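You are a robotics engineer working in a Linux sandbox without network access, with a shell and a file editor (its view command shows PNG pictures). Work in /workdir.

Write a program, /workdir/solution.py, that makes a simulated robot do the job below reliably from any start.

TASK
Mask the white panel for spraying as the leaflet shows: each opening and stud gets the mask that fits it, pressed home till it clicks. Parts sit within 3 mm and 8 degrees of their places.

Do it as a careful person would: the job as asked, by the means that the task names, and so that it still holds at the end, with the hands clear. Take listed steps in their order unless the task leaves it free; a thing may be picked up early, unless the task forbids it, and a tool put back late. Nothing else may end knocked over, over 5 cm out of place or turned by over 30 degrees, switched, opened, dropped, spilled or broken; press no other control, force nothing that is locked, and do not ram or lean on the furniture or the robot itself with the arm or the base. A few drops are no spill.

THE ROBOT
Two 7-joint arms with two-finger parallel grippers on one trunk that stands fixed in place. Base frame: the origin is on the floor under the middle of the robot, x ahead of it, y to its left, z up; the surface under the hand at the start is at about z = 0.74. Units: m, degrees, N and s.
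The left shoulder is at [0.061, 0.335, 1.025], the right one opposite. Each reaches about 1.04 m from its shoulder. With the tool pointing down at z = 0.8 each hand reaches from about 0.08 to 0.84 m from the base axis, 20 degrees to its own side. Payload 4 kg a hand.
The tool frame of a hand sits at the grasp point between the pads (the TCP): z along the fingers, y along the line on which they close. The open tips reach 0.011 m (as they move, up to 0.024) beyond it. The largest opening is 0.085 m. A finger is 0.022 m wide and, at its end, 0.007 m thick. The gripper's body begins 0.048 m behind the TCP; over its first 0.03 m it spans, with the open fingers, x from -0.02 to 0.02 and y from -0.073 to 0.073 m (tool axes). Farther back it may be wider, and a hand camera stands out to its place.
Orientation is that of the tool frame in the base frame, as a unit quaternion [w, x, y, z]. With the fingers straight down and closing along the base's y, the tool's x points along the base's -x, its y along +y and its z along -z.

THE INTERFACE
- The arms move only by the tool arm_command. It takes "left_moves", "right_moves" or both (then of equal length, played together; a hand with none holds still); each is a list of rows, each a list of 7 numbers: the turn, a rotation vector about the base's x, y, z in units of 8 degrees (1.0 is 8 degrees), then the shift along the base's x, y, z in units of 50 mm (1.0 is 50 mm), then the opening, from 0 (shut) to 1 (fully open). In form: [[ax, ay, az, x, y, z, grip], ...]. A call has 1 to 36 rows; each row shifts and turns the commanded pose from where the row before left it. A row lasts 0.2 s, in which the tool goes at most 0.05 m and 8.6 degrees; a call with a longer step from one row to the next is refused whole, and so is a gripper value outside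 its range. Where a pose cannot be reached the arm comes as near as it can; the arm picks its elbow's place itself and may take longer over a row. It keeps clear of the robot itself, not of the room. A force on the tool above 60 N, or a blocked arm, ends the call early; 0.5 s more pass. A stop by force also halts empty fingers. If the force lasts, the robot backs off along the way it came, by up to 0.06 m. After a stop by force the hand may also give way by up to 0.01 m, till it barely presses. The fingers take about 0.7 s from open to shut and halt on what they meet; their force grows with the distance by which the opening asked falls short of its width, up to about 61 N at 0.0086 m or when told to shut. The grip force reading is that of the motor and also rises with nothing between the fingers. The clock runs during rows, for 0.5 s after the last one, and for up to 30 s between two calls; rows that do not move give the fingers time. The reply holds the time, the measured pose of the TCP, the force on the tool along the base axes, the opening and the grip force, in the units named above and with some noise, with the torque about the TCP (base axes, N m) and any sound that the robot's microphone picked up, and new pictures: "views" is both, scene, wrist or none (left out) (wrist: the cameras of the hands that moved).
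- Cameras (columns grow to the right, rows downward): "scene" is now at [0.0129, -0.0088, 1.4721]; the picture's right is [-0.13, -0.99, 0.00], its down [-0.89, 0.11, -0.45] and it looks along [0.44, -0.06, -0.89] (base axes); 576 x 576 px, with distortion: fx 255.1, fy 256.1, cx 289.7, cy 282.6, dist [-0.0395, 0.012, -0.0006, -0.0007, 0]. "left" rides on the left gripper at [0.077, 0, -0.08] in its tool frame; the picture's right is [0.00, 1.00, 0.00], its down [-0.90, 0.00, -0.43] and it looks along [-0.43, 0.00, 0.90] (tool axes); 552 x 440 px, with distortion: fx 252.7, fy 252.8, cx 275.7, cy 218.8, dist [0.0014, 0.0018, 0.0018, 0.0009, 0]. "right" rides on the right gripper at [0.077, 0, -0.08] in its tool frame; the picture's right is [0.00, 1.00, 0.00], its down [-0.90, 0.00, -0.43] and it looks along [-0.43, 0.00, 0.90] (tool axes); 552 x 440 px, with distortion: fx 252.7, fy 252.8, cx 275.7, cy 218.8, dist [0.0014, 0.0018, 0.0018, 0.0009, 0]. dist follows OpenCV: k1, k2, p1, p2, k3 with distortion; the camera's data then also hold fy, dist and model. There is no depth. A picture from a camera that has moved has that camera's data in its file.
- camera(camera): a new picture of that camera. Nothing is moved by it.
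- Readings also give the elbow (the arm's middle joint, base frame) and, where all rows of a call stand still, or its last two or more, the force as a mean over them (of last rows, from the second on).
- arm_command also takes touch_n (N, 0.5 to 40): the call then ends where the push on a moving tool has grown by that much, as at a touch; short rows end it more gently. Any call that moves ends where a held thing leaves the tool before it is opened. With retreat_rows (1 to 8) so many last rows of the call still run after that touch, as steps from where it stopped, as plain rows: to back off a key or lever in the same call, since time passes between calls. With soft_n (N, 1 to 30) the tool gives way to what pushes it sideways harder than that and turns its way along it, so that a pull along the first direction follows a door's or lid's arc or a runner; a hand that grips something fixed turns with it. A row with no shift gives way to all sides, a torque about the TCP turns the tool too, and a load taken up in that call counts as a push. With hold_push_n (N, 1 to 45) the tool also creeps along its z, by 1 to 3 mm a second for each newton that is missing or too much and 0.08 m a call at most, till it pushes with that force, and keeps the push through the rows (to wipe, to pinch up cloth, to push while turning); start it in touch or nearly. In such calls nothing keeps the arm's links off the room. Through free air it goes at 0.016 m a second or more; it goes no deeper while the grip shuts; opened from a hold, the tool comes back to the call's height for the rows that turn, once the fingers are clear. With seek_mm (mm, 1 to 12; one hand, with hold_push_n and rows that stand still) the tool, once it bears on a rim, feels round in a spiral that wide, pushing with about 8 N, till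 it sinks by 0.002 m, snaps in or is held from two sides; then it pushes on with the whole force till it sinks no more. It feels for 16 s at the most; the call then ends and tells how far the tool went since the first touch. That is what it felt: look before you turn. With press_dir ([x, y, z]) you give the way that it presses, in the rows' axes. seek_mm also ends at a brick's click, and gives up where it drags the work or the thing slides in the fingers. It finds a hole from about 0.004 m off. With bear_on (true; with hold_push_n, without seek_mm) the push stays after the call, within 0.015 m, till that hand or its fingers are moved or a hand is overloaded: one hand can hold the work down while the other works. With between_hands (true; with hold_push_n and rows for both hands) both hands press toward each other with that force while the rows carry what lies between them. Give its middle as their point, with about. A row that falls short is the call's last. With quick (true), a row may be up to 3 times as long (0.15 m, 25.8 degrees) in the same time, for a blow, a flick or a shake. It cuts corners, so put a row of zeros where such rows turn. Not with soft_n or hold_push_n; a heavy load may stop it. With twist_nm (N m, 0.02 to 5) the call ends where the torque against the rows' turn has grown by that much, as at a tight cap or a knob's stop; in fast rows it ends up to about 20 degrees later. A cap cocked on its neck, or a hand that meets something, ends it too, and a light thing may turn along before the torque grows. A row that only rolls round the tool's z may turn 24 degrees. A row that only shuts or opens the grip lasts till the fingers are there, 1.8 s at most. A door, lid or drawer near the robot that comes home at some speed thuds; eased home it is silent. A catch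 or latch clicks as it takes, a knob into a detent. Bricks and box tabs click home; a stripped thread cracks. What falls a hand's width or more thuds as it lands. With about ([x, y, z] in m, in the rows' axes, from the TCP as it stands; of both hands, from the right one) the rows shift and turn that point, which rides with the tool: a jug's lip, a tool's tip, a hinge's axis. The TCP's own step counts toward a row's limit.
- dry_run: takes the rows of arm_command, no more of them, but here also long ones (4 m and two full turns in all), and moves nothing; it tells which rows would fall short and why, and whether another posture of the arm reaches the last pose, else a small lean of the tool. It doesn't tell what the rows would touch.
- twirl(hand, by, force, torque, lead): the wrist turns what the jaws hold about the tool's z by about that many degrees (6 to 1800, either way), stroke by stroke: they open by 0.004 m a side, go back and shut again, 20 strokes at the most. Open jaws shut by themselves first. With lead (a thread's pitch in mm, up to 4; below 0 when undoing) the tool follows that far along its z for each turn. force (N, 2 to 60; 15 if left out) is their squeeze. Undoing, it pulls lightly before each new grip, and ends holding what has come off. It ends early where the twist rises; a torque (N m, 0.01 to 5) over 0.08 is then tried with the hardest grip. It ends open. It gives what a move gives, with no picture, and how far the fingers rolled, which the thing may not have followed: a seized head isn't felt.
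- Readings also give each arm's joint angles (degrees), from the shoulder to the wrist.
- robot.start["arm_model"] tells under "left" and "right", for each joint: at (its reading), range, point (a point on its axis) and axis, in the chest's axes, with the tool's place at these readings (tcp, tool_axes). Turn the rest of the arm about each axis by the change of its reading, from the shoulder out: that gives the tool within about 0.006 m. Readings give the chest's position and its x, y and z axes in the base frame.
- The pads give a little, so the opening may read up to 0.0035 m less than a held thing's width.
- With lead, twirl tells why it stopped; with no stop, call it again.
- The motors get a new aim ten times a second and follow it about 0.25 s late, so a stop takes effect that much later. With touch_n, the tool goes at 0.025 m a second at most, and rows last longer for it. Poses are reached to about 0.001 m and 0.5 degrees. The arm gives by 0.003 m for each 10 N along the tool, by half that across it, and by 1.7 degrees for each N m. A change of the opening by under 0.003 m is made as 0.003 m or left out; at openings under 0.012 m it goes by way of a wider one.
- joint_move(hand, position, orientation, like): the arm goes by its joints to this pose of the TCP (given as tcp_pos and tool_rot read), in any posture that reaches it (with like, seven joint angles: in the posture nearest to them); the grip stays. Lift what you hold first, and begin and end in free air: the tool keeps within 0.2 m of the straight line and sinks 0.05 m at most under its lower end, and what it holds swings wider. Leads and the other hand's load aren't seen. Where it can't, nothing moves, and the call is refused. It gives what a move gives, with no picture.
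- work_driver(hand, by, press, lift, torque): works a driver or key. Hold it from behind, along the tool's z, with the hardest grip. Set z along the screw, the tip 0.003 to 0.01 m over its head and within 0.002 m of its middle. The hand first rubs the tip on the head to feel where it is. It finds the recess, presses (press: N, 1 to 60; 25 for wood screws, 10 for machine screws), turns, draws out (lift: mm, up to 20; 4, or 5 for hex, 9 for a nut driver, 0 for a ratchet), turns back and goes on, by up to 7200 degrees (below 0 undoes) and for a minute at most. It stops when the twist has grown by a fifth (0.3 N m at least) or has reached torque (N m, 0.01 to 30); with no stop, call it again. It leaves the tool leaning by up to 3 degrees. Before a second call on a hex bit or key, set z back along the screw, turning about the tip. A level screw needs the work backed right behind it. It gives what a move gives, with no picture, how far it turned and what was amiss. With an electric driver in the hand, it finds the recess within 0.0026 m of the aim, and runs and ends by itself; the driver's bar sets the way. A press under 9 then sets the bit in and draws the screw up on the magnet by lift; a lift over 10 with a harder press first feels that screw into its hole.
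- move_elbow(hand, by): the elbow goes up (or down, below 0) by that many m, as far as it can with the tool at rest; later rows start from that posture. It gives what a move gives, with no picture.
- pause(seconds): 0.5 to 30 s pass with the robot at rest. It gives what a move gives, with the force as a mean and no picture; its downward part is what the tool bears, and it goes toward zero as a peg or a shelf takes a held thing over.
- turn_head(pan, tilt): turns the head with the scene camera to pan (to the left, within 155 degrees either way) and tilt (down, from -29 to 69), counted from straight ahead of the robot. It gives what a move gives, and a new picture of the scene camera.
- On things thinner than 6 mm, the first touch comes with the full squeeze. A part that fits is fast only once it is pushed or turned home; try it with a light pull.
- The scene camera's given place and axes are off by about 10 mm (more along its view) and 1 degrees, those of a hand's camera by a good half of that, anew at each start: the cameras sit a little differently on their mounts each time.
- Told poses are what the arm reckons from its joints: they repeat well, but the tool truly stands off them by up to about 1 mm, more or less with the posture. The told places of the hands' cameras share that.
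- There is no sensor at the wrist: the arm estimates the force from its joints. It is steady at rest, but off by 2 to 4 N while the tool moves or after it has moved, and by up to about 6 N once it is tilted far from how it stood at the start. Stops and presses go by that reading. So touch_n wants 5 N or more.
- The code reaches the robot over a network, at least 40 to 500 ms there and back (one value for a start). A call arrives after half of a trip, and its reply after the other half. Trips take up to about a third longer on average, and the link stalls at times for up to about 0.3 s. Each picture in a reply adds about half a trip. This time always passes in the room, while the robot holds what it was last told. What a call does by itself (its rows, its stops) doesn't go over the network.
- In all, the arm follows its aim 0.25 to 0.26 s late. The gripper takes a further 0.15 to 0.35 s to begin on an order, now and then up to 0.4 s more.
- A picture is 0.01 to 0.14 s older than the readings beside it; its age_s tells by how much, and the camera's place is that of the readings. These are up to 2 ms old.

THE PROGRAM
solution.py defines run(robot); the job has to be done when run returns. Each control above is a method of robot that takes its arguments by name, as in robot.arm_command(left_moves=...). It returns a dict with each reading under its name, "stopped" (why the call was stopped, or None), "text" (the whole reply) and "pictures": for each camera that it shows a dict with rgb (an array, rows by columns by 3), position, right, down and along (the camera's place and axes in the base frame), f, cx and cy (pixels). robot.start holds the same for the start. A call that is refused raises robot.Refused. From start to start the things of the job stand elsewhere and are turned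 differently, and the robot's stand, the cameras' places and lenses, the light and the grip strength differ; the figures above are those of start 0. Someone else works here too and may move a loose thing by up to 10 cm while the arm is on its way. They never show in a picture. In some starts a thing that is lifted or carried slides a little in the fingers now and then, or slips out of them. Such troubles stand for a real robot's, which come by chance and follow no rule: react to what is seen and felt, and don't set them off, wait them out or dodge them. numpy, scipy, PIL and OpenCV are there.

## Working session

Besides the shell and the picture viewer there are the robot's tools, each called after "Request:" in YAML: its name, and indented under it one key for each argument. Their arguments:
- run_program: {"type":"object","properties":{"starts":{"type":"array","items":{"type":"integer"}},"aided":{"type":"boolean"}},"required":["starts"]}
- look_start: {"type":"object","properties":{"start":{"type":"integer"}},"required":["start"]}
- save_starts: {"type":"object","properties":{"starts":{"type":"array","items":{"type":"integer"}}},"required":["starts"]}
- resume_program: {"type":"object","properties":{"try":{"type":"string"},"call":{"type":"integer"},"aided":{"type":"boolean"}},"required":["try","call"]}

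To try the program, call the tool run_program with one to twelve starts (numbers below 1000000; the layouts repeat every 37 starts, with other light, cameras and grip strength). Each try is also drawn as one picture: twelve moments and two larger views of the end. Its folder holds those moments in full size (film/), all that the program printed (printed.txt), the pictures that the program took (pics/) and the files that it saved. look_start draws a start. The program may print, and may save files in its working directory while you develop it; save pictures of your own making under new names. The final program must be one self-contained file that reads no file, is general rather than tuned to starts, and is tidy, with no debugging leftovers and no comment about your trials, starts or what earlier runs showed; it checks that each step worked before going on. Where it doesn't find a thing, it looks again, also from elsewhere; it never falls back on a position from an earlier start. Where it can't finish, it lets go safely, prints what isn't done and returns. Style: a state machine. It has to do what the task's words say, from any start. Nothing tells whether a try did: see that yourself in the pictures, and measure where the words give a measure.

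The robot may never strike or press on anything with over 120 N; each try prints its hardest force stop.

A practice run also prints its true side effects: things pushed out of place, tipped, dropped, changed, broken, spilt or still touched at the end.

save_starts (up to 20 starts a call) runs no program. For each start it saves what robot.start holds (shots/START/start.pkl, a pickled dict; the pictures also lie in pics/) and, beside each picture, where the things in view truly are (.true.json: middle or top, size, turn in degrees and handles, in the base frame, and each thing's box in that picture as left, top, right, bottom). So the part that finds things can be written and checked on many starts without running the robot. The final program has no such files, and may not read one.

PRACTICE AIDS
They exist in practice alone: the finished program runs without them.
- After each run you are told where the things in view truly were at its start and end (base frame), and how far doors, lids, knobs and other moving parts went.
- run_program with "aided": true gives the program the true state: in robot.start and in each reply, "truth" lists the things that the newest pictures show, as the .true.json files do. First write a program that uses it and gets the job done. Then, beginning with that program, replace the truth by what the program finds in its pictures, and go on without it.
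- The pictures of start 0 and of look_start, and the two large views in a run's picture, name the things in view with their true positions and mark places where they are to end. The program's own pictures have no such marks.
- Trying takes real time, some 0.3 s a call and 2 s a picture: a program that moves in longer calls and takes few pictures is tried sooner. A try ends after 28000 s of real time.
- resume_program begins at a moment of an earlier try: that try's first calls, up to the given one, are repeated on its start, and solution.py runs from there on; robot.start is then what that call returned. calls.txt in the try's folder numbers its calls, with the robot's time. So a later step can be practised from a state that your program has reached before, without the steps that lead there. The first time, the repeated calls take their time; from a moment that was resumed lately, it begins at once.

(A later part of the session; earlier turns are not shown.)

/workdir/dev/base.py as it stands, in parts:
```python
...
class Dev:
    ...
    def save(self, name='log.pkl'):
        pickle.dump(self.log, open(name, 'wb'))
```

```bash
cd /workdir && python3 -c "
from PIL import Image
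a=Image.open('runs/050_start374/pics/658_left.png');b=Image.open('runs/050_start374/pics/660_right.png')
m=Image.new('RGB',(1104,440));m.paste(a,(0,0));m.paste(b,(552,0));m=m.resize((1656,660),Image.LANCZOS);m.save('/tmp/e374.png')"; head -c 1500 runs/050_start374/calls.txt; echo; grep -n -i "stop" runs/050_start37[24]/calls.txt | cut -c1-300 | head; cat src/b_arms.py src/h_rig.py
```

```text
1 1.6 s arm_command
2 1.8 s camera
3 2.1 s camera
4 4.4 s arm_command
5 4.6 s camera
6 4.9 s camera
7 7.1 s arm_command
8 7.3 s camera
9 7.5 s camera
10 10.8 s arm_command
11 10.9 s camera
12 11.2 s camera
13 14.4 s arm_command
14 14.6 s camera
15 14.9 s camera
16 19.2 s arm_command
17 19.4 s camera
18 23.0 s arm_command
19 23.2 s camera
20 38.5 s move_elbow
21 43.0 s arm_command
22 43.2 s camera
23 44.9 s arm_command
24 46.1 s arm_command
25 47.5 s arm_command
26 50.2 s arm_command
27 51.7 s arm_command
28 53.5 s arm_command
29 60.0 s arm_command
30 60.1 s camera
31 60.4 s camera
32 62.2 s arm_command
33 63.4 s arm_command
34 65.9 s arm_command
35 68.4 s arm_command
36 71.0 s arm_command
37 73.5 s arm_command
38 75.4 s arm_command
39 77.1 s arm_command
40 77.3 s camera
41 80.2 s move_elbow
42 83.9 s arm_command
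43 84.1 s camera
44 85.7 s arm_command
45 87.0 s arm_command
46 88.3 s arm_command
47 90.9 s arm_command
48 92.6 s arm_command
49 94.5 s arm_command
50 99.2 s arm_command
51 99.4 s camera
52 99.7 s camera
53 101.3 s arm_command
54 102.6 s arm_command
55 103.9 s arm_command
56 106.6 s arm_command
57 108.1 s arm_command
58 110.4 s arm_command
59 112.3 s arm_command
60 113.4 s arm_command
61 114.7 s arm_command
62 116.0 s arm_command
63 116.1 s camera
64 116.4 s camera
65 118.0 s arm_command
66 119.3 s arm_command
67 120.6 s arm_command
68 123.1 s arm_command
69 124.8 s arm_command
70 126.5 s arm_command
71 128.4 s arm_command
72 134.2 s arm_command
73 134.4 s camera
74 


# ---------------------------------------------------------------- grippers and arms

FULL_OPENING = 0.085
CAMERA_SEAT = np.array([0.077, 0, -0.08])
FINGERS_DOWN = np.diag([-1.0, 1.0, -1.0])
UPPER_ARM, FOREARM, WRIST_TO_TCP = 0.4207, 0.3144, 0.3095
LONGEST_REACH, SWIVEL = 0.722, np.radians(20)
JOINT_LIMITS = np.array([175, 126, 175, 145, 175, 117, 175.0])
PAD_HALF_WIDTH = 11 * MM


def tip_depth(opening):
    """How far the finger tips reach beyond the TCP; they swing on a parallel linkage."""
    swung = 0.037 - (FULL_OPENING - opening) / 2
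    return np.sqrt(0.0575 ** 2 - swung ** 2) - 0.033


def hand_boxes(opening):
    """The hand as boxes (low corner, high corner) in the tool frame, from the pads backwards."""
    y, tip = opening / 2 / MM, tip_depth(opening) / MM
    finger = [(-11, y, tip - 37.5, 11, y + 7, tip),
              (-8, y + 7, tip - 36, 8, y + 13.5, tip - 6),
              (-16, y, tip - 46, 16, y + 16, tip - 32),
              (-18, y, tip - 62, 18, max(y + 34, 48), tip - 42)]
    boxes = []
    for x0, y0, z0, x1, y1, z1 in finger:
        boxes += [(x0, y0, z0, x1, y1, z1), (x0, -y1, z0, x1, -y0, z1)]
    span = min(73, 65 + y / 4)
    boxes += [(-20, -span, -80, 20, span, -45), (-22, -44, -102, 22, 44, -80),
              (62, -21, -118, 101, 21, -82), (-56, -20, -128, -28, 20, -83),
              (-38, -38, -240, 38, 38, -100), (-48, -48, -350, 48, 48, -240)]
    return np.array(boxes).reshape(-1, 2, 3) * MM


def box_skin(box, spacing):
    """Points on the faces of a box."""
    ticks = [np.linspace(lo, hi, int(np.ceil((hi - lo) / spacing)) + 1) for lo, hi in box.T]
    grid = np.stack(np.meshgrid(*ticks, indexing='ij'), -1).reshape(-1, 3)
    return grid[((grid == box[0]) | (grid == box[1])).any(1)]


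@lru_cache(None)
def skins(opening_mm):
    spacings = [3.7, 3.7, 5.4, 5.4] + [12] * 2 + [18] * 6 + [30] * 2
    points = [box_skin(box, s * MM) for box, s in zip(hand_boxes(opening_mm * MM), spacings)]
    return np.vstack(points[:4]), np.vstack(points[4:])


def hand_skin(opening):
    """Points on the fingers, and points on the rest of the hand, in the tool frame."""
    return skins(round(min(opening, FULL_OPENING) / MM))


def finger_corners(opening):
    """The corners of the pads' and their brackets' ends, in the tool frame."""
    y, tip = opening / 2, tip_depth(min(opening, FULL_OPENING))
    ends = ((11 * MM, y, tip), (11 * MM, y + 7 * MM, tip), (8 * MM, y + 13.5 * MM, tip - 6 * MM), (0, y + 4 * MM, tip))
    return [(a * x, b * y, z) for x, y, z in ends for a in (1, -1) for b in (1, -1)]


def box_distance(points, boxes):
    """The least distance from any of the points to any of the boxes."""
    outside = np.maximum(np.maximum(boxes[:, 0] - points[:, None], points[:, None] - boxes[:, 1]), 0)
    return float(np.sqrt((outside ** 2).sum(-1).min()))


def lean_and_yaw(R):
    """Splits a tool orientation into its lean (a rotation vector) and its turn about the vertical."""
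    lean = swing(-Z, R[:, 2])
    camera_side = -(lean.T @ R)[:, 0]
    return rotvec(lean), float(np.arctan2(camera_side[1], camera_side[0]))


def blend(A, B, winding=0):
    """Tool poses from A (left out) to B in steps that one row can take."""
    (lean0, yaw0), (lean1, yaw1) = lean_and_yaw(A[:3, :3]), lean_and_yaw(B[:3, :3])
    yaw = (yaw1 - yaw0 + np.pi) % (2 * np.pi) - np.pi + 2 * np.pi * winding
    count = max(1, int(np.ceil(max(gap(A, B)[0] / 0.045, np.hypot(yaw, norm(lean1 - lean0)) / np.radians(8)))))
    return [pose(spin(lean0 + u * (lean1 - lean0)) @ spin(Z * (yaw0 + u * yaw)) @ FINGERS_DOWN,
                 A[:3, 3] + u * (B[:3, 3] - A[:3, 3])) for u in np.arange(1, count + 1) / count]


def line(A, B, stride):
    """Tool poses from A (left out) straight to B, at most stride m and one row's turn apart."""
    distance, degrees = gap(A, B)
    count = max(1, int(np.ceil(max(distance / stride, degrees / 8.4))))
    w = rotvec(B[:3, :3] @ A[:3, :3].T)
    return [pose(spin(u * w) @ A[:3, :3], A[:3, 3] + u * (B[:3, 3] - A[:3, 3]))
            for u in np.arange(1, count + 1) / count]


class Hand:
    """One arm: its readings, what it was told, what it holds, and its kinematics."""

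    def __init__(self, name, reply):
        self.name = name
        self.side = 1 if name == 'left' else -1
        self.shoulder = np.array([0.06, 0.33 * self.side, 1.0247])
        self.mount_error, self.white = np.eye(4), np.full(3, 210.0)
        self.load, self.stuck = None, False
        self.read(reply)
        self.grip = min(self.opening, FULL_OPENING)
        self.park = pose(turn(Z, 50 * self.side) @ FINGERS_DOWN, (0.40, 0.40 * self.side, 0.96))

    def read(self, reply):
        w, x, y, z = reply[self.name + '_tool_rot']
        self.pose = pose(Rotation.from_quat([x, y, z, w]).as_matrix(), reply[self.name + '_tcp_pos'])
        self.opening = reply[self.name + '_opening']
        self.squeeze = reply[self.name + '_grasp_force']
        self.joints = np.array(reply[self.name + '_joint angles'])
        self.elbow = np.array(reply[self.name + '_elbow'])

    def stretch(self, T):
        """From the shoulder to the wrist, with the tool at T."""
        return T[:3, 3] - WRIST_TO_TCP * T[:3, 2] - self.shoulder

    def pulled_in(self, T):
        stretch = self.stretch(T)
        if norm(stretch) <= LONGEST_REACH:
            return T
        level = stretch * (1, 1, 0)
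        return shifted(T, level * (np.sqrt(LONGEST_REACH ** 2 - stretch[2] ** 2) / norm(level) - 1))

    def links(self, T):
        """The upper arm and the forearm with the tool at T and the elbow a little out from its highest place."""
        stretch = self.stretch(T)
        length = np.clip(norm(stretch), 0.15, UPPER_ARM + FOREARM - 1e-4)
        along = unit(stretch)
        up = unit(Z - along[2] * along)
        out = self.side * np.array([-along[1], along[0], 0]) / np.hypot(*along[:2])
        foot = (UPPER_ARM ** 2 - FOREARM ** 2 + length ** 2) / (2 * length)
        upper = foot * along + np.sqrt(UPPER_ARM ** 2 - foot ** 2) * (np.cos(SWIVEL) * up + np.sin(SWIVEL) * out)
        return upper, length * along - upper

    def posture(self, T):
        """The usual joint angles with the tool at T."""
        frame, angles = np.eye(3), []
        for link in (*self.links(T), T[:3, 2]):
            x, y, z = frame.T @ link
            roll, bend = np.arctan2(y, x), np.arctan2(np.hypot(x, y), z)
            frame = frame @ spin(Z * roll) @ spin(Y * bend)
            angles += [roll * self.side, bend]
        x, y, _ = frame.T @ -T[:3, 0]
        angles[0] *= -1
        return np.degrees(angles + [np.arctan2(y, x) * self.side])

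    def bending(self, goal):
        """The track on which only the three wrist joints move, to these angles."""
        def wrist(angles):
            return pose(turn(Z, angles[0] * self.side) @ turn(Y, angles[1]) @ turn(Z, angles[2] * self.side + 180))

        start = self.joints[4:]
        forearm = backed(self.pose, WRIST_TO_TCP) @ inverse(wrist(start))
        return [backed(forearm @ wrist(angles), -WRIST_TO_TCP) for angles in np.linspace(start, goal, 21)[1:]]

    def contorted(self):
        """Whether the wrist or an idle shoulder has flipped, the wrist is wound round, or a joint is at its end."""
        flipped = self.joints[5] < 0 or self.joints[1] < -20 and self.load is None
        winding = (self.joints - self.posture(self.pose))[[4, 6]].sum()
        return flipped or abs(winding) > 180 or (abs(self.joints) > JOINT_LIMITS - 1).any()

    def leeway(self, T):
        """The degrees that each joint has left at T, and those that keep the wrist from flipping over."""
        joints = self.posture(T)
        flip = joints[5] * (1 if abs(joints[4]) < 90 else abs(np.sin(np.radians(joints[4]))))
        return np.append(JOINT_LIMITS - abs(joints), flip)

    def strain(self, T):
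        """0 for an easy pose, more near the arm's limits, infinite beyond them."""
        spare = LONGEST_REACH - norm(self.stretch(T))
        room = self.leeway(T) if spare >= 0 else np.zeros(8)
        if room.min() < 4 or room[6:].min() < 13:
            return np.inf
        return (np.maximum(0, 1 - room / 30) ** 2).sum() + max(0, 1 - spare / 0.03)

    def skin(self):
        """Points on the hand and on what it holds, in the tool frame."""
        fingers, body = hand_skin(max(self.grip, self.opening))
        held = [] if self.load is None else [carry(self.load.pose, self.load.kind.outline[::3])]
        return np.vstack([fingers[::5], body] + held)

    def grips_something(self):
        return self.opening > 4 * MM and self.squeeze > 1.5


# ---------------------------------------------------------------- commanding the arms

RELEASE = 8 * MM
FEELING_PUSH, PUSHES, DABS = 8, (22, 34, 45), 12


class Setback(Exception):
    """A step didn't work; the job goes on by recovering from it."""


class Rig:
    """Both arms behind the robot's interface: plays tracks of poses and finds safe routes."""

    def __init__(self, robot, bench):
        self.robot, self.bench = robot, bench
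        self.hands = (Hand('left', robot.start), Hand('right', robot.start))
        self.clicked, self.stopped = False, None

    def other(self, hand):
        return self.hands[hand is self.hands[0]]

    def look(self, hand):
        return View(self.robot.camera(camera=hand.name)['pictures'][hand.name], hand, self.hands)

    def play(self, tracks, **options):
        """Moves hands along their tracks and lets them come to rest."""
        rows = {hand: self.rows(hand, track) for hand, track in tracks.items()}
        length = max(map(len, rows.values())) + 2
        for first in range(0, length, 36):
            moves = {hand.name + '_moves': [(own[i] if i < len(own) else [0.0] * 6) + [hand.grip / FULL_OPENING]
                                            for i in range(first, min(first + 36, length))]
                     for hand, own in rows.items()}
            self.read(self.robot.arm_command(**moves, **options))
            if self.stopped or any(hand.stuck for hand in self.hands):
                return

    def read(self, reply):
        for hand in self.hands:
            hand.read(reply)
            hand.stuck = hand.name + ' hand out of reach' in reply['text']
        sounds = ' '.join(text for text in reply['text'].splitlines() if text.startswith('heard'))
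        self.clicked |= 'snap' in sounds or 'click' in sounds
        self.stopped = reply['stopped']

    @staticmethod
    def rows(hand, track):
        steps = [hand.pose]
        for T in track:
            steps += line(steps[-1], T, 0.049)
        return [(np.degrees(rotvec(B[:3, :3] @ A[:3, :3].T)) / 8).tolist() + ((B - A)[:3, 3] / 0.05).tolist()
                for A, B in zip(steps, steps[1:])]

    def set_grip(self, hand, opening):
        hand.grip = float(min(opening, FULL_OPENING))
        self.play({hand: []})

    def glide(self, hand, goal, stride=0.02, **options):
        """Goes straight to the goal; False if the move was stopped."""
        self.play({hand: line(hand.pose, goal, stride)}, **options)
        return not self.stopped

    def settle(self, hand, goal):
        """Goes straight to the goal and takes out what the arm falls short by."""
        for _ in range(3):
            if not self.glide(hand, goal):
                raise Setback(self.stopped)
            distance, degrees = gap(hand.pose, goal)
            if distance < 0.35 * MM and degrees < 0.5:
                break

    def feel_in(self, hand, goal):
        """Slides the open fingers round something; backs out again if they meet anything on the way."""
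        self.settle(hand, backed(goal, 35 * MM))
        if not self.glide(hand, goal, 5 * MM, touch_n=7):
            if gap(hand.pose, goal)[0] > 2.5 * MM:
                self.glide(hand, backed(hand.pose, 40 * MM))
                raise Setback('the fingers met something on their way in')
            self.glide(hand, backed(hand.pose, 4 * MM))

    def let_go(self, hand, way_out):
        self.set_grip(hand, hand.opening + RELEASE + MM)
        hand.load = None
        self.glide(hand, shifted(hand.pose, way_out))

    def push(self, hand, force, way=-Z, **options):
        self.play({hand: [hand.pose] * 7}, hold_push_n=force, press_dir=way.tolist(), **options)

    def dab_round(self, hand, home, rim):
        """Tries the likeliest spots round a tool pose, away from those that missed, till the tool sinks below rim."""
        def bell(centre, width):
            return np.exp(-((spots - centre)[:, :2] ** 2).sum(1) / (2 * width ** 2))

        spots = level_grid(*[np.linspace(-3, 3, 25) * MM] * 2, 0).reshape(-1, 3)
        odds, aim = bell(0, 1.5 * MM), 0
        for _ in range(DABS):
            miss = (hand.pose - home)[:3, 3]
            if miss[2] <= rim or self.clicked:
                return
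            odds *= (1 - 0.8 * bell(miss, 0.8 * MM)) * (1 - 0.5 * bell(aim, 0.6 * MM))
            aim = spots[odds.argmax()]
            self.glide(hand, shifted(hand.pose, 3 * MM * Z))
            self.settle(hand, shifted(home, aim + Z * (rim + 6 * MM)))
            self.push(hand, FEELING_PUSH)

    def press_down(self, hand, home, rim, dab=False):
        """Presses towards a tool pose, ever harder until a click, then eases off.

        While the tool is more than rim above that pose, it only feels round for the way in: by sliding, or by dabs.
        Returns whether it clicked, and whether it found the way in.
        """
        def entered():
            offset = (hand.pose - home)[:3, 3]
            return offset[2] <= rim and norm(offset[:2]) < 6 * MM

        def under_way():
            return not self.clicked and entered() and hand.pose[2, 3] > home[2, 3] - 6 * MM

        # An arm that bears down gives way outwards, so it is sent a little inwards.
        way = unit(0.2 * unit((hand.shoulder - home[:3, 3]) * (1, 1, 0)) - Z)
        self.clicked = False
        self.push(hand, FEELING_PUSH)
        if dab:
            self.dab_round(hand, home, rim)
        elif not self.clicked and not entered():
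            self.push(hand, FEELING_PUSH, seek_mm=4)
        if under_way() and hand.grip > 0:
            self.set_grip(hand, 0)
        for force in PUSHES:
            if under_way():
                self.push(hand, force, way)
        if under_way():
            self.glide(hand, shifted(hand.pose, 2.5 * MM * way))
        outcome = self.clicked, self.clicked or entered()
        self.push(hand, 3, way)
        return outcome

    @staticmethod
    def apart(hand, A, other, B):
        """The room between two hands with their tools at A and B."""
        if other.load is not None:
            hand, A, other, B = other, B, hand, A
        return box_distance(carry(inverse(B) @ A, hand.skin()), hand_boxes(max(other.grip, other.opening)))

    def routes(self, hand, goal):
        """Tracks to the goal, the most direct first; near the bench they only go straight up and down."""
        skin = hand.skin()
        start, end = (shifted(T, Z * max(0, -self.bench.headroom(carry(T, skin)))) for T in (hand.pose, goal))
        rise = line(hand.pose, start, 0.025) if start[2, 3] > hand.pose[2, 3] else []
        descent = line(end, goal, 0.025) if end[2, 3] > goal[2, 3] else []
        lifts = (0, 0.025, 0.05, 0.09, 0.15, 0.22)
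        for aside, lifts in ((0, (None,) + lifts), (0.14 * hand.side * Y, lifts), (-0.12 * X, lifts), (0, lifts[4:])):
            for lift in lifts:
                height = max(start[2, 3], end[2, 3]) + (lift or 0)
                a, b = (T if lift is None else shifted(T, Z * (height - T[2, 3])) for T in (start, end))
                track = self.track_through(hand, [start, a, shifted(a, aside), shifted(b, aside), b, end])
                halves = [(A + B) / 2 for A, B in zip([start] + track, track)]
                if track and all(self.bench.headroom(carry(T, skin)) > -3 * MM for T in track + halves):
                    yield rise + track + descent
                    break

    @staticmethod
    def track_through(hand, stops):
        """A track through six stops that turns the way round which the wrist can follow; empty if there is none."""
        for winding in (0, 1, -1):
            track = [hand.pulled_in(T) for i, (A, B) in enumerate(zip(stops, stops[1:]))
                     if i == 2 or not np.allclose(A, B) for T in blend(A, B, winding * (i == 2))]
            rolls = np.array([hand.joints] + [hand.posture(T) for T in track])[:, [4, 6]].sum(1)
            if abs(rolls[0] + ((np.diff(rolls) + 180) % 360 - 180).sum() - rolls[-1]) < 90:
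                least = np.minimum(hand.leeway(stops[0]) - 2, (0,) * 7 + (9,))
                return track if all((hand.leeway(T) > least).all() for T in track) else []
        return []

    def clear_together(self, tracks):
        """Whether the hands keep apart when these tracks are played at once."""
        a, b = self.hands
        tracks = [[hand.pose] + tracks.get(hand, []) for hand in self.hands]
        least = min(0.035, *(0.8 * self.apart(a, tracks[0][i], b, tracks[1][i]) for i in (0, -1)))
        for i in range(max(map(len, tracks))):
            A, B = (track[min(i, len(track) - 1)] for track in tracks)
            if self.apart(a, A, b, B) <= least:
                return False
        return True

    def timed(self, goals):
        """Tracks to the goals, played at once or one after the other, on which the hands keep apart."""
        for count in (1, 4):
            choices = [list(itertools.islice(self.routes(hand, goal), count)) for hand, goal in goals.items()]
            for choice in itertools.product(*choices):
                tracks = dict(zip(goals, choice))
                timings = [{**tracks, second: [second.pose] * int(share * len(tracks[first])) + tracks[second]}
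                           for share in (0.5, 1) for first, second in itertools.permutations(tracks, 2)]
                for timing in filter(self.clear_together, [tracks] + timings):
                    return timing
        return None

    def travel(self, goals):
        """Takes hands to their goals; if there is no direct way, then by way of their parks."""
        for detour in [{}] + [{hand: hand.park} for hand in sorted(goals, key=lambda hand: hand.load is not None)]:
            for hand in goals:
                self.lift_elbow(hand)
                if hand.contorted() or hand in detour and not any(self.routes(hand, hand.park)):
                    self.straighten(hand)
            aside = detour and self.timed(detour)
            if aside:
                self.play(aside)
            tracks = None if aside and self.stopped else self.timed(goals)
            if tracks:
                self.play(tracks)
            if (aside or tracks) and self.stopped:
                raise Setback(self.stopped)
            misses = np.array([gap(hand.pose, goal) for hand, goal in goals.items()])
            if tracks and (misses < (0.012, 6)).all():
                return
        raise Setback('no clear way for the arms')

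    def lift_elbow(self, hand):
        if hand.shoulder[2] + hand.links(hand.pose)[0][2] - hand.elbow[2] > 0.04:
            self.read(self.robot.move_elbow(hand=hand.name, by=0.4))

    def straighten(self, hand):
        """Takes a hand up into free air and gives its arm the usual posture back."""
        self.glide(hand, shifted(hand.pose, (-0.05, 0, max(0.02, 0.96 - hand.pose[2, 3]))), 0.04)
        self.glide(hand, shifted(hand.pose, (0.24, 0.09 * hand.side, 0.27) - hand.stretch(hand.pose)), 0.04)
        self.lift_elbow(hand)
        roll, _, twist = hand.joints[4:]
        self.play({hand: hand.bending((roll, 35, twist))})
        self.play({hand: hand.bending((0, 50, np.clip(roll + twist, -120, 120)))})
        x, y, z, w = Rotation.from_matrix(hand.park[:3, :3]).as_quat().tolist()
        with suppress(self.robot.Refused):
            self.read(self.robot.joint_move(hand=hand.name, position=hand.park[:3, 3].tolist(),
                                            orientation=[w, x, y, z], like=hand.posture(hand.park).tolist()))
```

View /tmp/e374.png

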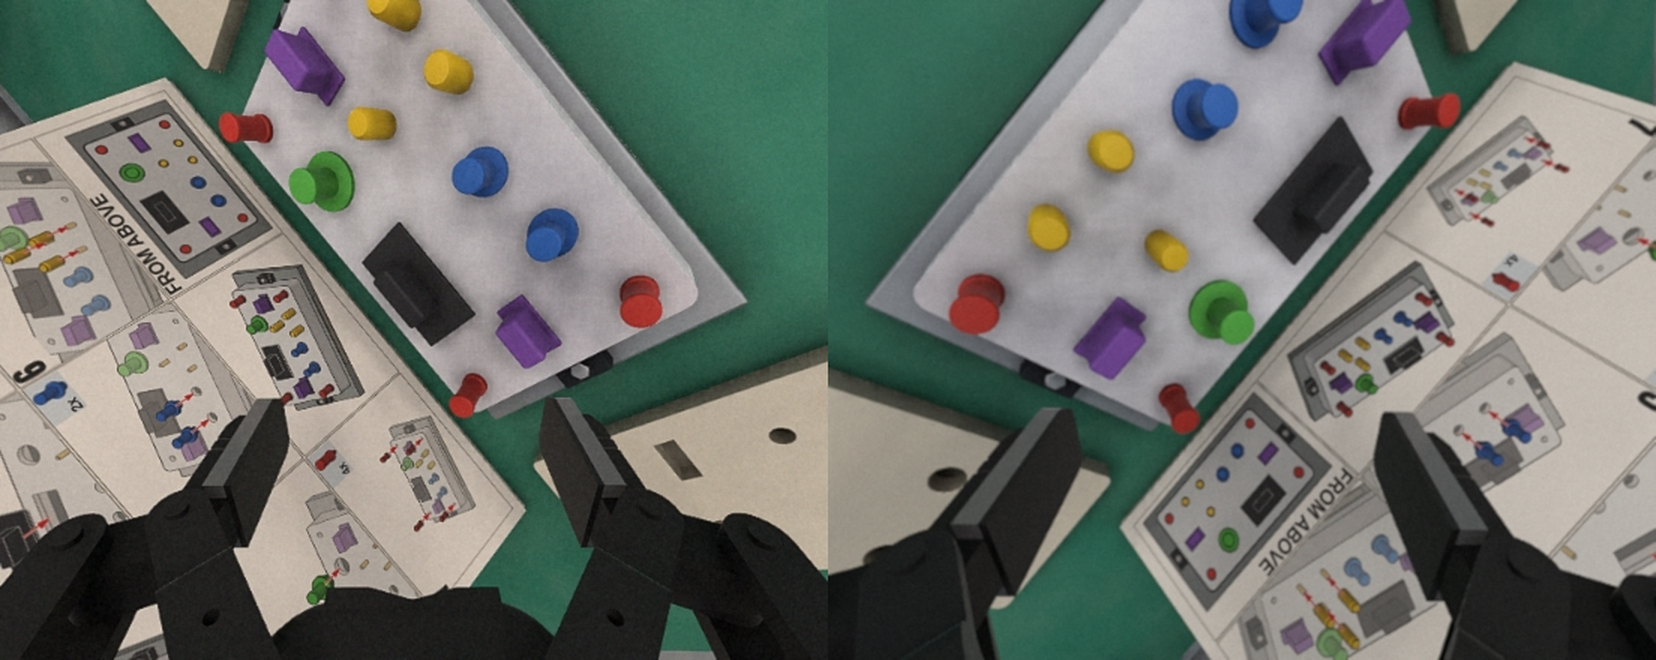

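```bash
cd /workdir && cat dev/trace.py dev/build.sh; cat src/i_plan.py
```

```text
# ================= DEV TRACE =================
import time, pickle
np.set_printoptions(precision=1, suppress=True, linewidth=200)
NAME = {'window mask': 0, 'slot mask': 1, 'large masking plug': 2, 'medium masking plug': 3, 'masking cap': 4, 'small masking plug': 5}
JOINTS = []
LOG = []
import builtins
def print(*a): LOG.append(' '.join(map(str, a)))
class Dev:
    t = 0; truth = []; n = 0; calls = 0; job = None; pics = 0; state = ''
def dev_wrap(robot):
    for nm in ('arm_command', 'camera', 'joint_move', 'move_elbow'):
        def mk(f, nm):
            def g(**k):
                r = f(**k); Dev.calls += 1
                Dev.t = r.get('time', Dev.t)
                if r.get('truth'): Dev.truth = r['truth']['things'] if isinstance(r['truth'], dict) else r['truth']
                if 'left_tcp_pos' in r: JOINTS.append((Dev.calls, Dev.state, {k: r[k] for k in r if k.startswith(('left_', 'right_'))}))
                if nm == 'joint_move': print('    JOINT_MOVE', k['hand'])
                if r.get('stopped'): print('    stopped:', str(r['stopped'])[:150])
                for l in r['text'].splitlines():
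                    if l.startswith('heard') and 'snap' not in l: print('    ', l[:100])
                    elif nm == 'arm_command' and not l.startswith(('left_', 'right_', 'time', 'chest', 'head', 'heard', 'stopped', 'left joints', 'right joints', 'stops so')) and l.strip() and not r.get('stopped'): print('    text:', l[:160])
                return r
            return g
        setattr(Dev, nm, staticmethod(mk(getattr(robot, nm), nm)))
    Dev.start = robot.start; Dev.Refused = robot.Refused
    return Dev
def rel(p): return (carry(inverse(Dev.job.bench.foot), p) / MM).round().astype(int)
def terr(m):
    c = [o for o in Dev.truth if NAME.get(o['name']) == [k.name for k in KINDS].index(m.kind.name)]
    if not c: return ''
    o = min(c, key=lambda o: norm(m.middle - o['centre']))
    return 'terr %s %.0f' % ((m.middle - o['centre']) / MM, angle(m.axis, Z) - o['tilt'])
def dev_zoom(v, centre, half, s):
    u = np.round(v.project(centre) - half).astype(int)
    im = cv2.warpAffine(v.rgb[..., ::-1].copy(), np.array([[s, 0, (0.5 - u[0]) * s - 0.5], [0, s, (0.5 - u[1]) * s - 0.5]], float), (240, 240), flags=cv2.INTER_CUBIC)
    return im, u
TILES = []
def dev_overlay(m, S, tag):
    for s in S:
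        half = max(8, int(s.scale * (m.kind.radius + 0.012))); z = 240 / half / 2
        im, u = dev_zoom(s.view, m.middle, half, z)
        for p in m.kind.pieces:
            uv = (s.view.project(carry(m.pose, p)) - u + 0.5) * z - 0.5
            cv2.polylines(im, [cv2.convexHull(np.round(uv * 8).astype(np.int32))], True, (255, 255, 255), 1, cv2.LINE_AA, 3)
        pts, _ = crossings(s.share, grown(s.known, -1))
        for q in ((pts + s.corner - u + 0.5) * z - 0.5): cv2.circle(im, tuple(np.round(q).astype(int)), 0, (255, 255, 0), -1)
        cv2.putText(im, '%d %s %.2f' % (Dev.calls, tag, m.score), (2, 12), 0, 0.45, (0, 0, 255))
        TILES.append(im)
def dev_flush():
    for k in range(0, len(TILES), 35):
        t = TILES[k:k + 35]; t = t + [np.zeros((240, 240, 3), np.uint8)] * (-len(t) % 7)
        cv2.imwrite('fits%d.png' % (k // 35), np.vstack([np.hstack(t[i:i + 7]) for i in range(0, len(t), 7)]))
    pickle.dump(JOINTS, open('joints.pkl', 'wb'))
    pickle.dump(RECORDS, open('records.pkl', 'wb'))
RECORDS = []
def dump_view(v): return dict(rgb=v.rgb, told=v.told, focal=v.focal, centre=v.centre, dist=v.dist, tool=v.tool, grippers=v.grippers, hand=v.hand.name, mount=v.hand.mount_error, white=v.hand.white, local=v.local, doubt=v.doubt)
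def dump_bench(b): return dict(panel=b.panel, leaflet=b.leaflets[-1], loose=[(KINDS.index(m.kind), m.pose, m.flat) for m in b.loose], seated=[(KINDS.index(k), i, m.pose) for (k, i), m in b.seated.items()], clutter=b.clutter)
_read = Hand.read
def hread(self, reply):
    _read(self, reply); self.force = np.array(reply[self.name + '_contact_force'])
Hand.read = hread
_look = Rig.look
def look(self, hand):
    v = _look(self, hand); Dev.views.append(v); return v
Rig.look = look
_align = align
def align(kind, T, sightings, floor=None, weights=LOOSE, reaches=(4, 4, 3, 2, 1.5, 1, 0.7, 0.5, 0.5)):
    m = _align(kind, T, sightings, floor, weights, reaches)
    if Dev.state not in ('locate', 'survey') and len(reaches) == 9:
        g = Mask(kind, T)
        if Dev.state != 'inspect' or m.score < 0.7:
            print('    fit %.2f d %s %.1fdeg %s' % (m.score, (m.middle - g.middle) / MM, angle(m.axis, g.axis), terr(m))); dev_overlay(m, sightings, Dev.state)
    return m
_bending = Hand.bending
def bending(self, goal):
    if goal[1] == 35: print('    UNFLIP', self.name, self.joints.round())
    return _bending(self, goal)
Hand.bending = bending
_holl = hollowness
def hollowness(cap, S):
    e = _holl(cap, S)
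    if Dev.state not in ('locate', 'survey'): print('    hollow %.2f' % e)
    return e
_reg = Bench.register
def reg(self, view, held=()):
    n = _reg(self, view, held)
    if Dev.state in ('pick', 'seat'): print('    reg %d %s' % (n, small_step(view.local) / MM))
    return n
Bench.register = reg
_press = Rig.press_down
def press_down(self, hand, home, rim, dab=False):
    log = []; g = self.push; f0 = hand.force
    def push(h, F, *a, **k):
        g(h, F, *a, **k); r = self.clicked; f = h.force - f0; d = (h.pose - home)[:3, 3] / MM
        log.append('%s%d:%.1f[%.1f,%.1f] %.0f(%.0f,%.0f) o%.1f%s' % ('S' * bool(k), F, d[2], d[0], d[1], f[2], f[0], f[1], h.opening / MM, '*' * r)); return r
    self.push = push
    try: r = _press(self, hand, home, rim, dab)
    finally: del self.push
    print('    press', ' | '.join(log))
    return r
Rig.press_down = press_down
def traced(name):
    f = getattr(Job, name)
    def g(self):
        Dev.state = name; Dev.job = self; Dev.views = []
        c = self.carrier
        rec = dict(state=name, call=Dev.calls, move=self.only_to_move, bench=self.bench.panel is not None and dump_bench(self.bench), load=c and (c.name, KINDS.index(c.load.kind), c.load.pose.copy()))
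        if name == 'pick':
            p = self.chosen; R = p.grip.tool[:3, :3]; rec['mask'] = (KINDS.index(p.mask.kind), p.mask.pose.copy(), p.mask.flat)
            print('[%d %.0fs] PICK %s %s tilt %.0f %s cost %.1f lean %.0f pitch %.0f w %.0f gap %.1f%s' % (Dev.calls, Dev.t, p.mask.kind.colour, rel(p.mask.middle), angle(p.mask.axis, Z), p.hand.name, p.cost, angle(p.tool[:3, 2], -Z), angle(R[:, 2], -Z), p.grip.width / MM, (p.opening - p.grip.passage) / 2 / MM, ' MOVE' * self.only_to_move), 'hollow %.2f' % p.mask.hollow if p.mask.kind is CAP else '')
        elif name not in ('choose', 'dispatch'):
            print('[%d %.0fs] %s' % (Dev.calls, Dev.t, name.upper()), '%s open %.1f pitch %.0f' % (c.name, c.opening / MM, angle(c.load.axis, -Z)) if c else '')
        try: r = f(self)
        finally:
            rec['views'] = [dump_view(v) for v in Dev.views]; rec['truth'] = Dev.truth
            if Dev.views: RECORDS.append(rec)
        if name in ('locate', 'survey'): print('    found', ' '.join('%s%.2f' % (m.kind.colour[0], m.score) for m in self.bench.loose), 'panel', self.bench.panel[:2, 3] / MM)
        return r
    setattr(Job, name, g)
for st in State:
    if st is not State.DONE: traced(st.name.lower())
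def run(robot):
    t0 = time.time()
    try: Job(dev_wrap(robot)).run()
    finally:
        dev_flush(); print('END calls %d sim %.0f real %.0f seated %d' % (Dev.calls, Dev.t, time.time() - t0, len(Dev.job.bench.seated)))
        open('log.txt', 'w').write('\n'.join(LOG) + '\n'); builtins.print('\n'.join(l for l in LOG if l.startswith(('not done', 'END'))))
#!/bin/bash
cd /workdir
if [ "$1" = final ]; then cat src/*.py > solution.py; else cat src/*.py dev/trace.py $1 > solution.py; fi
python3 -c "compile(open('solution.py').read(),'s','exec'); exec(open('solution.py').read())" && wc -l solution.py


# ---------------------------------------------------------------- planning: grips, seatings, meetings, viewpoints

STANDOFF = 65 * MM
HOVER = 42 * MM
STEEPEST_SEATING = 36
MEETING_COST, SETTING_DOWN_COST = 1.0, 8.0
# The gap between a pad and the mask, the gap between a finger and other things (both in mm), and their cost.
MARGINS = ((4, 3, 0), (2.5, 2, 0.8), (1.5, 1, 2.5))

Pick = namedtuple('Pick', 'cost hand mask grip tool opening')
Seating = namedtuple('Seating', 'cost index place')
Meeting = namedtuple('Meeting', 'cost place grip tool')


class Grip:
    """A way to hold a mask: the tool's pose in the mask's frame, the width held, and the width to be passed.

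    With sink, the tool goes that much deeper than this pose, into a pocket.
    """

    def __init__(self, tool, width, passage, cost, sink=0.0):
        self.tool, self.width, self.passage, self.cost, self.sink = tool, width, passage, cost, sink


def extremes(local, margin):
    """The outermost points between the pads, grown by a margin; points are given from the middle of the tips."""
    between = (abs(local[..., 0]) < PAD_HALF_WIDTH + margin) & (local[..., 2] < margin)
    return np.where(between, local[..., 1], 1).min(-1), np.where(between, local[..., 1], -1).max(-1)


def axial_grip(kind, R, level, offset, depth, cost):
    """The grip in which a level of the mask's axis lies offset from the pads' middle and depth behind their tips."""
    local = (kind.outline - Z * level * MM) @ R + np.array([offset, 0, -depth]) * MM
    width, passage = (2 * extremes(local, margin)[1] for margin in (0, 3 * MM))
    return Grip(pose(R, Z * level * MM - R @ (offset * MM, 0, tip_depth(width) - depth * MM)), width, passage, cost)


@lru_cache(None)
def handle_grips(kind):
    """Grips from above the handle, with which a mask can be pressed home."""
    grips = []
    for twist, pitch, lowest in itertools.product(kind.twists, range(-30, 31, 10), (6.5, 9, 11.5, 14)):
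        depth = (18 - lowest - 11 * abs(np.sin(np.radians(pitch)))) / np.cos(np.radians(pitch))
        cost = (pitch / 22) ** 2 + ((lowest - (10 if kind is CAP else 6.5)) / 7) ** 2 + twist / 200
        if depth > 0:
            grips.append(axial_grip(kind, turn(Z, twist) @ turn(Y, pitch) @ FINGERS_DOWN, 18, 0, depth, cost))
    return grips


@lru_cache(None)
def foot_grips(kind):
    """Grips across the flange, or a cap's open end, that leave the handle to the other hand."""
    grips = []
    for twist, pitch, (depth, cost) in itertools.product(kind.twists, range(-180, 180, 10),
                                                         ((7.5, 0), (4.5, 0.2), (2.8, 1.2))):
        R = turn(Z, twist) @ turn(Y, pitch) @ FINGERS_DOWN
        if abs(pitch) >= 60:
            offset = 6.5 * np.sign(pitch) * (abs(pitch) < 170)
            grips.append(axial_grip(kind, R, 3.5 if kind is CAP else 1.5, offset, depth, cost))
    return grips


def pinches(mask):
    """Grips from above at any angle to the mask.

    The good ones meet it at two opposite spots well inside the pads; with the others the closing fingers turn it.
    """
    kind, grips = mask.kind, []
    tips = level_grid(np.arange(-10, 11, 2.5) * MM, [0], 0) + Z * np.arange(-10, 6, 1.5)[:, None] * MM
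    tips = tips.reshape(-1, 3)
    around_middle = (abs(tips[:, 0]) < 6 * MM) & (tips[:, 2] > 1.5 * MM)
    for yaw, pitch, roll in itertools.product(range(0, 180, 10), range(-36, 37, 12), (0, -10, 10)):
        R = mask.pose[:3, :3].T @ turn(Z, yaw) @ FINGERS_DOWN @ turn(Y, pitch) @ turn(X, roll)
        local = (kind.outline - kind.middle) @ R - tips[:, None]
        (low, high), (outer_low, outer_high), passed = (extremes(local, margin * MM) for margin in (-1.5, 1.5, 3))
        inside_pads = (low - outer_low < MM) & (outer_high - high < MM) & (high - low > 8 * MM)
        for i in np.nonzero(inside_pads | around_middle)[0]:
            width, centre = high[i] - low[i], (high[i] + low[i]) / 2
            cost = 5 + abs(tips[i, 0]) / (4 * MM) + width / 0.01 if around_middle[i] else np.inf
            if inside_pads[i]:
                inside = local[i, (abs(local[i, :, 0]) < PAD_HALF_WIDTH) & (local[i, :, 2] < 0)]
                a, b = (inside[abs(inside[:, 1] - side[i]) < 0.6 * MM][:, ::2] for side in (low, high))
                skew = np.linalg.norm(a[:, None] - b, axis=-1).min() / width
                if skew < 0.36:
                    bite = min(-a[:, 1].min(), -b[:, 1].min())
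                    depth = min(-inside[half * (inside[:, 1] - centre) >= 0, 2].min() for half in (1, -1))
                    cost = 7 * skew + 2 * max(0, 1 - bite / (4 * MM)) + 8 * max(0, 1 - depth / (8 * MM))
                    cost += abs(tips[i, 0]) / (12 * MM) + width / 0.04
            if np.isfinite(cost):
                passage = 2 * max(passed[1][i] - centre, centre - passed[0][i])
                tool = pose(R, kind.middle + R @ (tips[i] + (0, centre, -tip_depth(width))))
                grips += [Grip(tool @ pose(turn(Z, half)), width, passage, cost) for half in (0, 180)]
    return grips


def scoops(mask, bench):
    """Grips from flange to top on a mask that lies sunk in the trough.

    Near one of its ends only one finger fits in. The hand is then rolled, so that this one backs the handle or
    levers it up by the nose, while the other comes along the rim.
    """
    width, sink, rim = mask.kind.top, 12 * MM, np.append(TROUGH.mean(0)[:2], TROUGH[1, 2])
    x, y, z = carry(inverse(bench.foot) @ mask.pose, Z * width / 2) - rim
    if z > 0 or not bench.in_trough(mask.middle):
        return []
    roll, y = (14 * np.sign(y), y) if abs(y) > 4.5 * MM else (0, y / 2)
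    tips = pose(turn(X, roll) @ FINGERS_DOWN, rim + (x / 4, y, -4.5 * MM))
    tool = inverse(mask.pose) @ bench.foot @ backed(tips, tip_depth(width) + sink)
    return [Grip(tool @ pose(turn(Z, half)), width, width + 2 * MM, 2, sink) for half in (0, 180)]


def sighting_pose(target, direction, distance, side, aim=6):
    """The tool pose whose camera sees the target from a direction, with the camera on one side of the hand."""
    R = axes(-unit(direction), side) @ turn(Y, aim)
    return pose(R, target + distance * unit(direction) - R @ CAMERA_SEAT)


def first_good(options, good):
    """The cheapest of the options that passes a costly test; each begins with its cost."""
    finite = sorted((option for option in options if np.isfinite(option[0])), key=lambda option: option[0])
    return next(filter(good, finite), None)


def clears(relief, T, opening, margin, backs=(0,)):
    """Whether a hand keeps margin mm from the relief, at T and drawn back from there by so many mm."""
    fingers, body = hand_skin(opening)
    return all(relief.room(carry(backed(T, back * MM), fingers), margin) > 1.2 * MM
               and relief.room(carry(backed(T, back * MM), body), margin + 4) > 3 * MM for back in backs)


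class Planner:
    """Chooses poses for one kind of mask, with the bench as it stands."""

    def __init__(self, rig, kind):
        self.rig, self.bench, self.kind = rig, rig.bench, kind
        self.seatings, self.sequels = {}, {}

    def seating(self, hand, held):
        """The best free place for a mask that sits at this pose in the hand."""
        tool = inverse(held)
        fingers = carry(tool, hand_skin(0.012)[0])
        if angle(tool[:3, 2], -Z) > STEEPEST_SEATING or not 3.5 * MM < fingers[:, 2].min() < 18 * MM:
            return None
        width = np.ptp(carry(held, self.kind.pieces[-1])[:, 1])
        options = []
        for index, roll in itertools.product(self.bench.free_places(self.kind), self.kind.rolls):
            place = self.bench.place(self.kind, index) @ roll
            T = place @ tool
            awkward = angle(T[:3, 0] * (1, 1, 0), turn(Z, 35 * hand.side) @ -X) / 120
            options.append(Seating(hand.strain(T) + hand.strain(shifted(T, 0.055 * Z)) + awkward, index, place))
        return first_good(options, lambda way: clears(self.bench.relief(), way.place @ tool, width + RELEASE, 2))

    def seating_with(self, hand, grip):
        if (hand, grip) not in self.seatings:
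            self.seatings[hand, grip] = self.seating(hand, inverse(grip.tool))
        return self.seatings[hand, grip]

    @staticmethod
    def fit_together(relative, width, grip, least=2.2 * MM):
        """Whether a taker at this pose in the giver's frame can come, and the giver can go, without their touching."""
        wide = grip.passage + RELEASE
        for giver_back, giver_opening, taker_back, taker_opening in (
                (0, width, 0, grip.width), (0, width, 0, wide), (0, width + RELEASE, 0, grip.width),
                (0, width, 0.02, wide), (0.015, width + RELEASE, 0, grip.width)):
            T, boxes = shifted(backed(relative, taker_back), Z * giver_back), hand_boxes(giver_opening)
            fingers, body = hand_skin(taker_opening)
            if box_distance(carry(T, fingers), boxes) < least or box_distance(carry(T, body), boxes) < 3 * least:
                return False
        return True

    def meeting(self, giver, held, width):
        """Where the other hand best takes a mask over by its handle."""
        kind, taker = self.kind, self.rig.other(giver)
        if angle(held[:3, 2], -Z) < 55 or abs(held[1, 2]) > 0.3:
            return None
        options = [(grip.cost + self.seating_with(taker, grip).cost, grip, roll @ grip.tool)
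                   for grip in handle_grips(kind) if self.seating_with(taker, grip)
                   for roll in kind.rolls[::6 if kind.round else 1]]
        best = None
        for cost, grip, tool in sorted(options, key=lambda option: option[0]):
            if best and best.cost < cost + 0.3:
                break
            if self.fit_together(held @ tool, width, grip):
                found = self.meeting_place(giver, inverse(held), tool)
                if found and (best is None or cost + found[0] < best.cost):
                    best = Meeting(cost + found[0], found[1], grip, tool)
        return best

    def meeting_place(self, giver, giving, taking):
        """A pose for the mask, low over the bench, at which both hands can hold it."""
        taker = self.rig.other(giver)
        between = unit(giving[:3, 2] - taking[:3, 2])
        down = giving[:3, 2] + taking[:3, 2] - 0.05 * giving[:3, 0]
        own = axes(between, down)
        options = []
        for yaw, lean, height in itertools.product((0, -25, 25), (0, -25, 25), (0.1, 0.14, 0.19)):
            R = turn(Z, yaw) @ turn(Y, lean) @ axes(-giver.side * Y, -Z) @ own.T
            place = pose(R, self.bench.point(-0.1, 0, height))
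            strain = giver.strain(place @ giving) + taker.strain(place @ taking)
            options.append((strain + (abs(yaw) + abs(lean)) / 100 + (height - 0.1) * 8, place))
        skin = np.vstack(hand_skin(0.04))[::3]

        def clear(option):
            return all(self.bench.headroom(carry(option[1] @ T, skin)) > 0
                       and np.isfinite(hand.strain(backed(option[1] @ T, STANDOFF)))
                       for hand, T in ((giver, giving), (taker, taking)))

        return first_good(options, clear)

    def sequel(self, hand, grip):
        """The cost of getting a mask to its place once it is held like this."""
        if (hand, grip) not in self.sequels:
            if grip in handle_grips(self.kind):
                way, extra = self.seating_with(hand, grip), 0
            else:
                way, extra = self.meeting(hand, inverse(grip.tool), grip.width), MEETING_COST
            self.sequels[hand, grip] = way.cost + extra if way else SETTING_DOWN_COST
        return self.sequels[hand, grip]

    def opening_for(self, mask, grip, tool):
        """The widest opening with which the fingers fit in around a mask, after its cost."""
        relief = self.bench.relief([mask])
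        swept = level_grid(np.linspace(-9, 9, 5) * MM, np.linspace(-0.5, 0.5, 9) * grip.width, tip_depth(grip.width))
        if relief.room(carry(tool, swept), 0) > 0 and clears(relief, tool, grip.width, 0):
            for beside, margin, cost in MARGINS:
                opening = grip.passage + 2 * beside * MM
                if opening <= FULL_OPENING and clears(relief, tool, opening, margin, (0, 12, 30, 65)):
                    return cost, opening
        return np.inf, None

    def pick(self, masks, failures, only_to_move=False):
        """The cheapest way to take up one of the masks, for its place or only to move it elsewhere."""
        best = Pick(SETTING_DOWN_COST + 12 * only_to_move, *[None] * 5)
        for mask in masks:
            for cost, hand, grip, tool in self.reachable(mask, failures, only_to_move):
                if cost >= best.cost:
                    break
                if cost + self.sequels.get((hand, grip), 0) < best.cost:
                    tightness, opening = self.opening_for(mask, grip, tool)
                    cost += tightness
                    if cost < best.cost:
                        cost += hand.strain(tool) + hand.strain(backed(tool, STANDOFF))
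                    if cost < best.cost and not only_to_move:
                        cost += self.sequel(hand, grip)
                    if cost < best.cost:
                        best = Pick(cost, hand, mask, grip, tool, opening)
        return best if best.hand else None

    def reachable(self, mask, failures, only_to_move):
        """Grips on a mask that are worth a closer look, the cheapest first; those like failed ones cost more."""
        kind = mask.kind
        if only_to_move:
            grips, frames = pinches(mask) + scoops(mask, self.bench), mask.pose[None]
        else:
            grips = handle_grips(kind) + foot_grips(kind)
            frames = kind.squared(mask.pose, np.cross(Z, mask.axis)) @ np.array(kind.rolls)
        tools = frames[:, None] @ np.array([grip.tool for grip in grips]).reshape(-1, 4, 4)
        leans = np.degrees(np.arccos(np.clip(-tools[..., 2, 2], -1, 1)))
        costs = np.array([grip.cost for grip in grips]) + (leans / 30) ** 2 + 3 * abs(tools[..., 2, 1])
        corners = np.array([finger_corners(grip.passage + 3 * MM) for grip in grips]).reshape(-1, 16, 3)
        corners = corners @ tools[..., :3, :3].swapaxes(-1, -2) + tools[..., None, :3, 3]
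        free = (leans < 47) & (corners[..., 2] > self.bench.relief([mask]).at(corners)).all(-1)
        options = []
        for hand in self.rig.hands:
            stretch = np.linalg.norm(tools[..., :3, 3] - WRIST_TO_TCP * tools[..., :3, 2] - hand.shoulder, axis=-1)
            total = costs + max(0, -hand.side * mask.middle[1] - 0.05) / 0.08
            for failed in failures:
                if failed.hand is hand and norm(failed.mask.middle - mask.middle) < 0.02:
                    total = total + 2 * (np.einsum('...ij,ij', tools[..., :3, :3], failed.tool[:3, :3]) > 2.85)
            within = free & (stretch < LONGEST_REACH) & (hand.side * mask.middle[1] > -0.22)
            options += [(total[i, j], hand, grips[j], tools[i, j]) for i, j in np.argwhere(within)]
        return sorted(options, key=lambda option: option[0])

    def backdrop(self, eye, target):
        """How much things of the mask's own colour stand behind it, as seen from the eye."""
        half = (self.kind.boxes[..., :2].max() + 4 * MM) / norm(target - eye)
        return sum(max(0, 1 - np.radians(angle(thing.middle - eye, target - eye))
                       / (half + thing.kind.radius / norm(thing.middle - eye)))
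                   for thing in self.bench.things() if thing.kind.colour == self.kind.colour)

    def watching_pose(self, seater, tool, target, earlier):
        """Where the other hand's camera sees a mask that hovers at the target, unlike from the earlier eyes."""
        hand = self.rig.other(seater)
        options = []
        stands = itertools.product(range(-15, 121, 15), (22, 30, 38, 48), (0.17, 0.21, 0.26))
        for azimuth, elevation, distance in stands:
            direction = turn(Z, -azimuth * hand.side) @ turn(Y, elevation) @ -X
            askew = abs(min(angle(direction * (1, 1, 0), sign * tool[:3, 1]) for sign in (1, -1)) - 25)
            askew += 4 * max(0, askew - 25) * (self.kind is not CAP or direction @ tool[:3, 0] > 0)
            cost = abs(elevation - 26) / 15 + (distance - 0.17) / 0.06 + askew / 40
            cost += 5 * self.backdrop(target + distance * direction, target)
            cost += 3 * sum(angle(direction, eye - target) < 20 for eye in earlier)
            for roll in (0, -45, 45, -90, 90):
                T = sighting_pose(target, direction, distance, turn(direction, roll) @ Z)
                options.append((cost + abs(roll) / 150 + hand.strain(T), T, direction))
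        skin, boxes = hand.skin(), hand_boxes(seater.opening)

        def good(option):
            _, T, direction = option
            return (self.bench.headroom(carry(T, skin)) > 0
                    and all(self.rig.apart(hand, T, seater, shifted(tool, -Z * drop)) > 0.035 for drop in (0, 0.05))
                    and np.isinf(first_hit(carry(inverse(tool), target), (direction @ tool[:3, :3])[None], boxes)[0]))

        best = first_good(options, good)


def survey_pose(bench, hand, target, eye, yaw):
    """The easiest pose from which a hand's camera looks at the target about as from the eye."""
    back, skin = unit((hand.shoulder - target) * (1, 1, 0)), hand.skin()
    options = []
    for pull, twist, aim in itertools.product((0, 0.04, 0.08, 0.12, 0.17, 0.23), (0, 15, -15, 30, -30), (6, 17, -6)):
        side = turn(Z, (yaw + twist) * hand.side) @ -X
        T = sighting_pose(target, eye + pull * back - target, norm(eye - target), side, aim)
        options.append((hand.strain(T) + pull / 0.05 + abs(twist) / 30 + abs(aim - 6) / 19, T))
    best = first_good(options, lambda option: bench.headroom(carry(option[1], skin)) > 0)
    return best[1] if best else hand.park


def resting_place(bench, hand):
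    """The tool pose for laying the held mask on a bare spot of the table that both hands reach."""
    relief, held = bench.relief(), hand.load.pose
    spots = carry(bench.foot, level_grid(np.arange(-0.16, -0.1, 0.01), np.arange(-0.2, 0.21, 0.01), 0))
    spots = spots.reshape(-1, 3)
    crowding = sum(relief.at(spots, widen) > TABLE_Z + MM for widen in (22, 30, 40))
    costs = 2 * crowding + np.linalg.norm(spots - bench.point(-0.125, 0), axis=1) * 4 + abs(spots[:, 1]) * 4
    fingers, outline = hand_skin(hand.opening)[0], carry(held, hand.load.kind.outline)
    options = []
    for pitch, yaw in itertools.product(range(-45, 46, 5), range(0, 360, 30)):
        R = turn(Z, yaw) @ FINGERS_DOWN @ turn(Y, pitch)
        axis = R @ held[:3, 2]
        lowest = (outline @ R[2]).min()
        fall = max(0, lowest - (fingers @ R[2]).min() + 1.5 * MM)
        cost = 4 * abs(axis[2]) + abs(pitch) / 60 + fall / (3 * MM) + 0.5 * abs(axis[1])
        for i in np.argsort(costs)[:12:3]:
            T = pose(R, spots[i] - (R @ hand.load.middle) * (1, 1, 0) + Z * (fall - lowest))
            options.append((cost + costs[i] + hand.strain(T), T))
    best = first_good(options, lambda option: clears(relief, shifted(option[1], MM * Z), hand.opening + RELEASE, 3))


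def pressing_pose(rig, mask, index):
    """A hand, and the pose in which its shut finger tips bear on the top of a mask that is home."""
    top, relief = carry(rig.bench.place(mask.kind, index), Z * mask.kind.top), rig.bench.relief([mask])
    options = []
    for hand, yaw, pitch in itertools.product(rig.hands, range(0, 360, 15), range(-30, 31, 10)):
        R = turn(Z, yaw) @ FINGERS_DOWN @ turn(Y, pitch)
        T = pose(R, top - R @ (np.sign(pitch) * PAD_HALF_WIDTH, 0, tip_depth(0)))
        options.append((hand.strain(T) + hand.strain(shifted(T, 30 * MM * Z)) + (pitch / 15) ** 2, hand, T))
    best = first_good(options, lambda option: clears(relief, shifted(option[2], 2 * MM * Z), 0, 2))
    if best is None:
        raise Setback('the %s is out of reach' % mask.kind.name)
    return best[1:]
```

```bash
cd /workdir && dev/build.sh
```

```text
2308 solution.py
```

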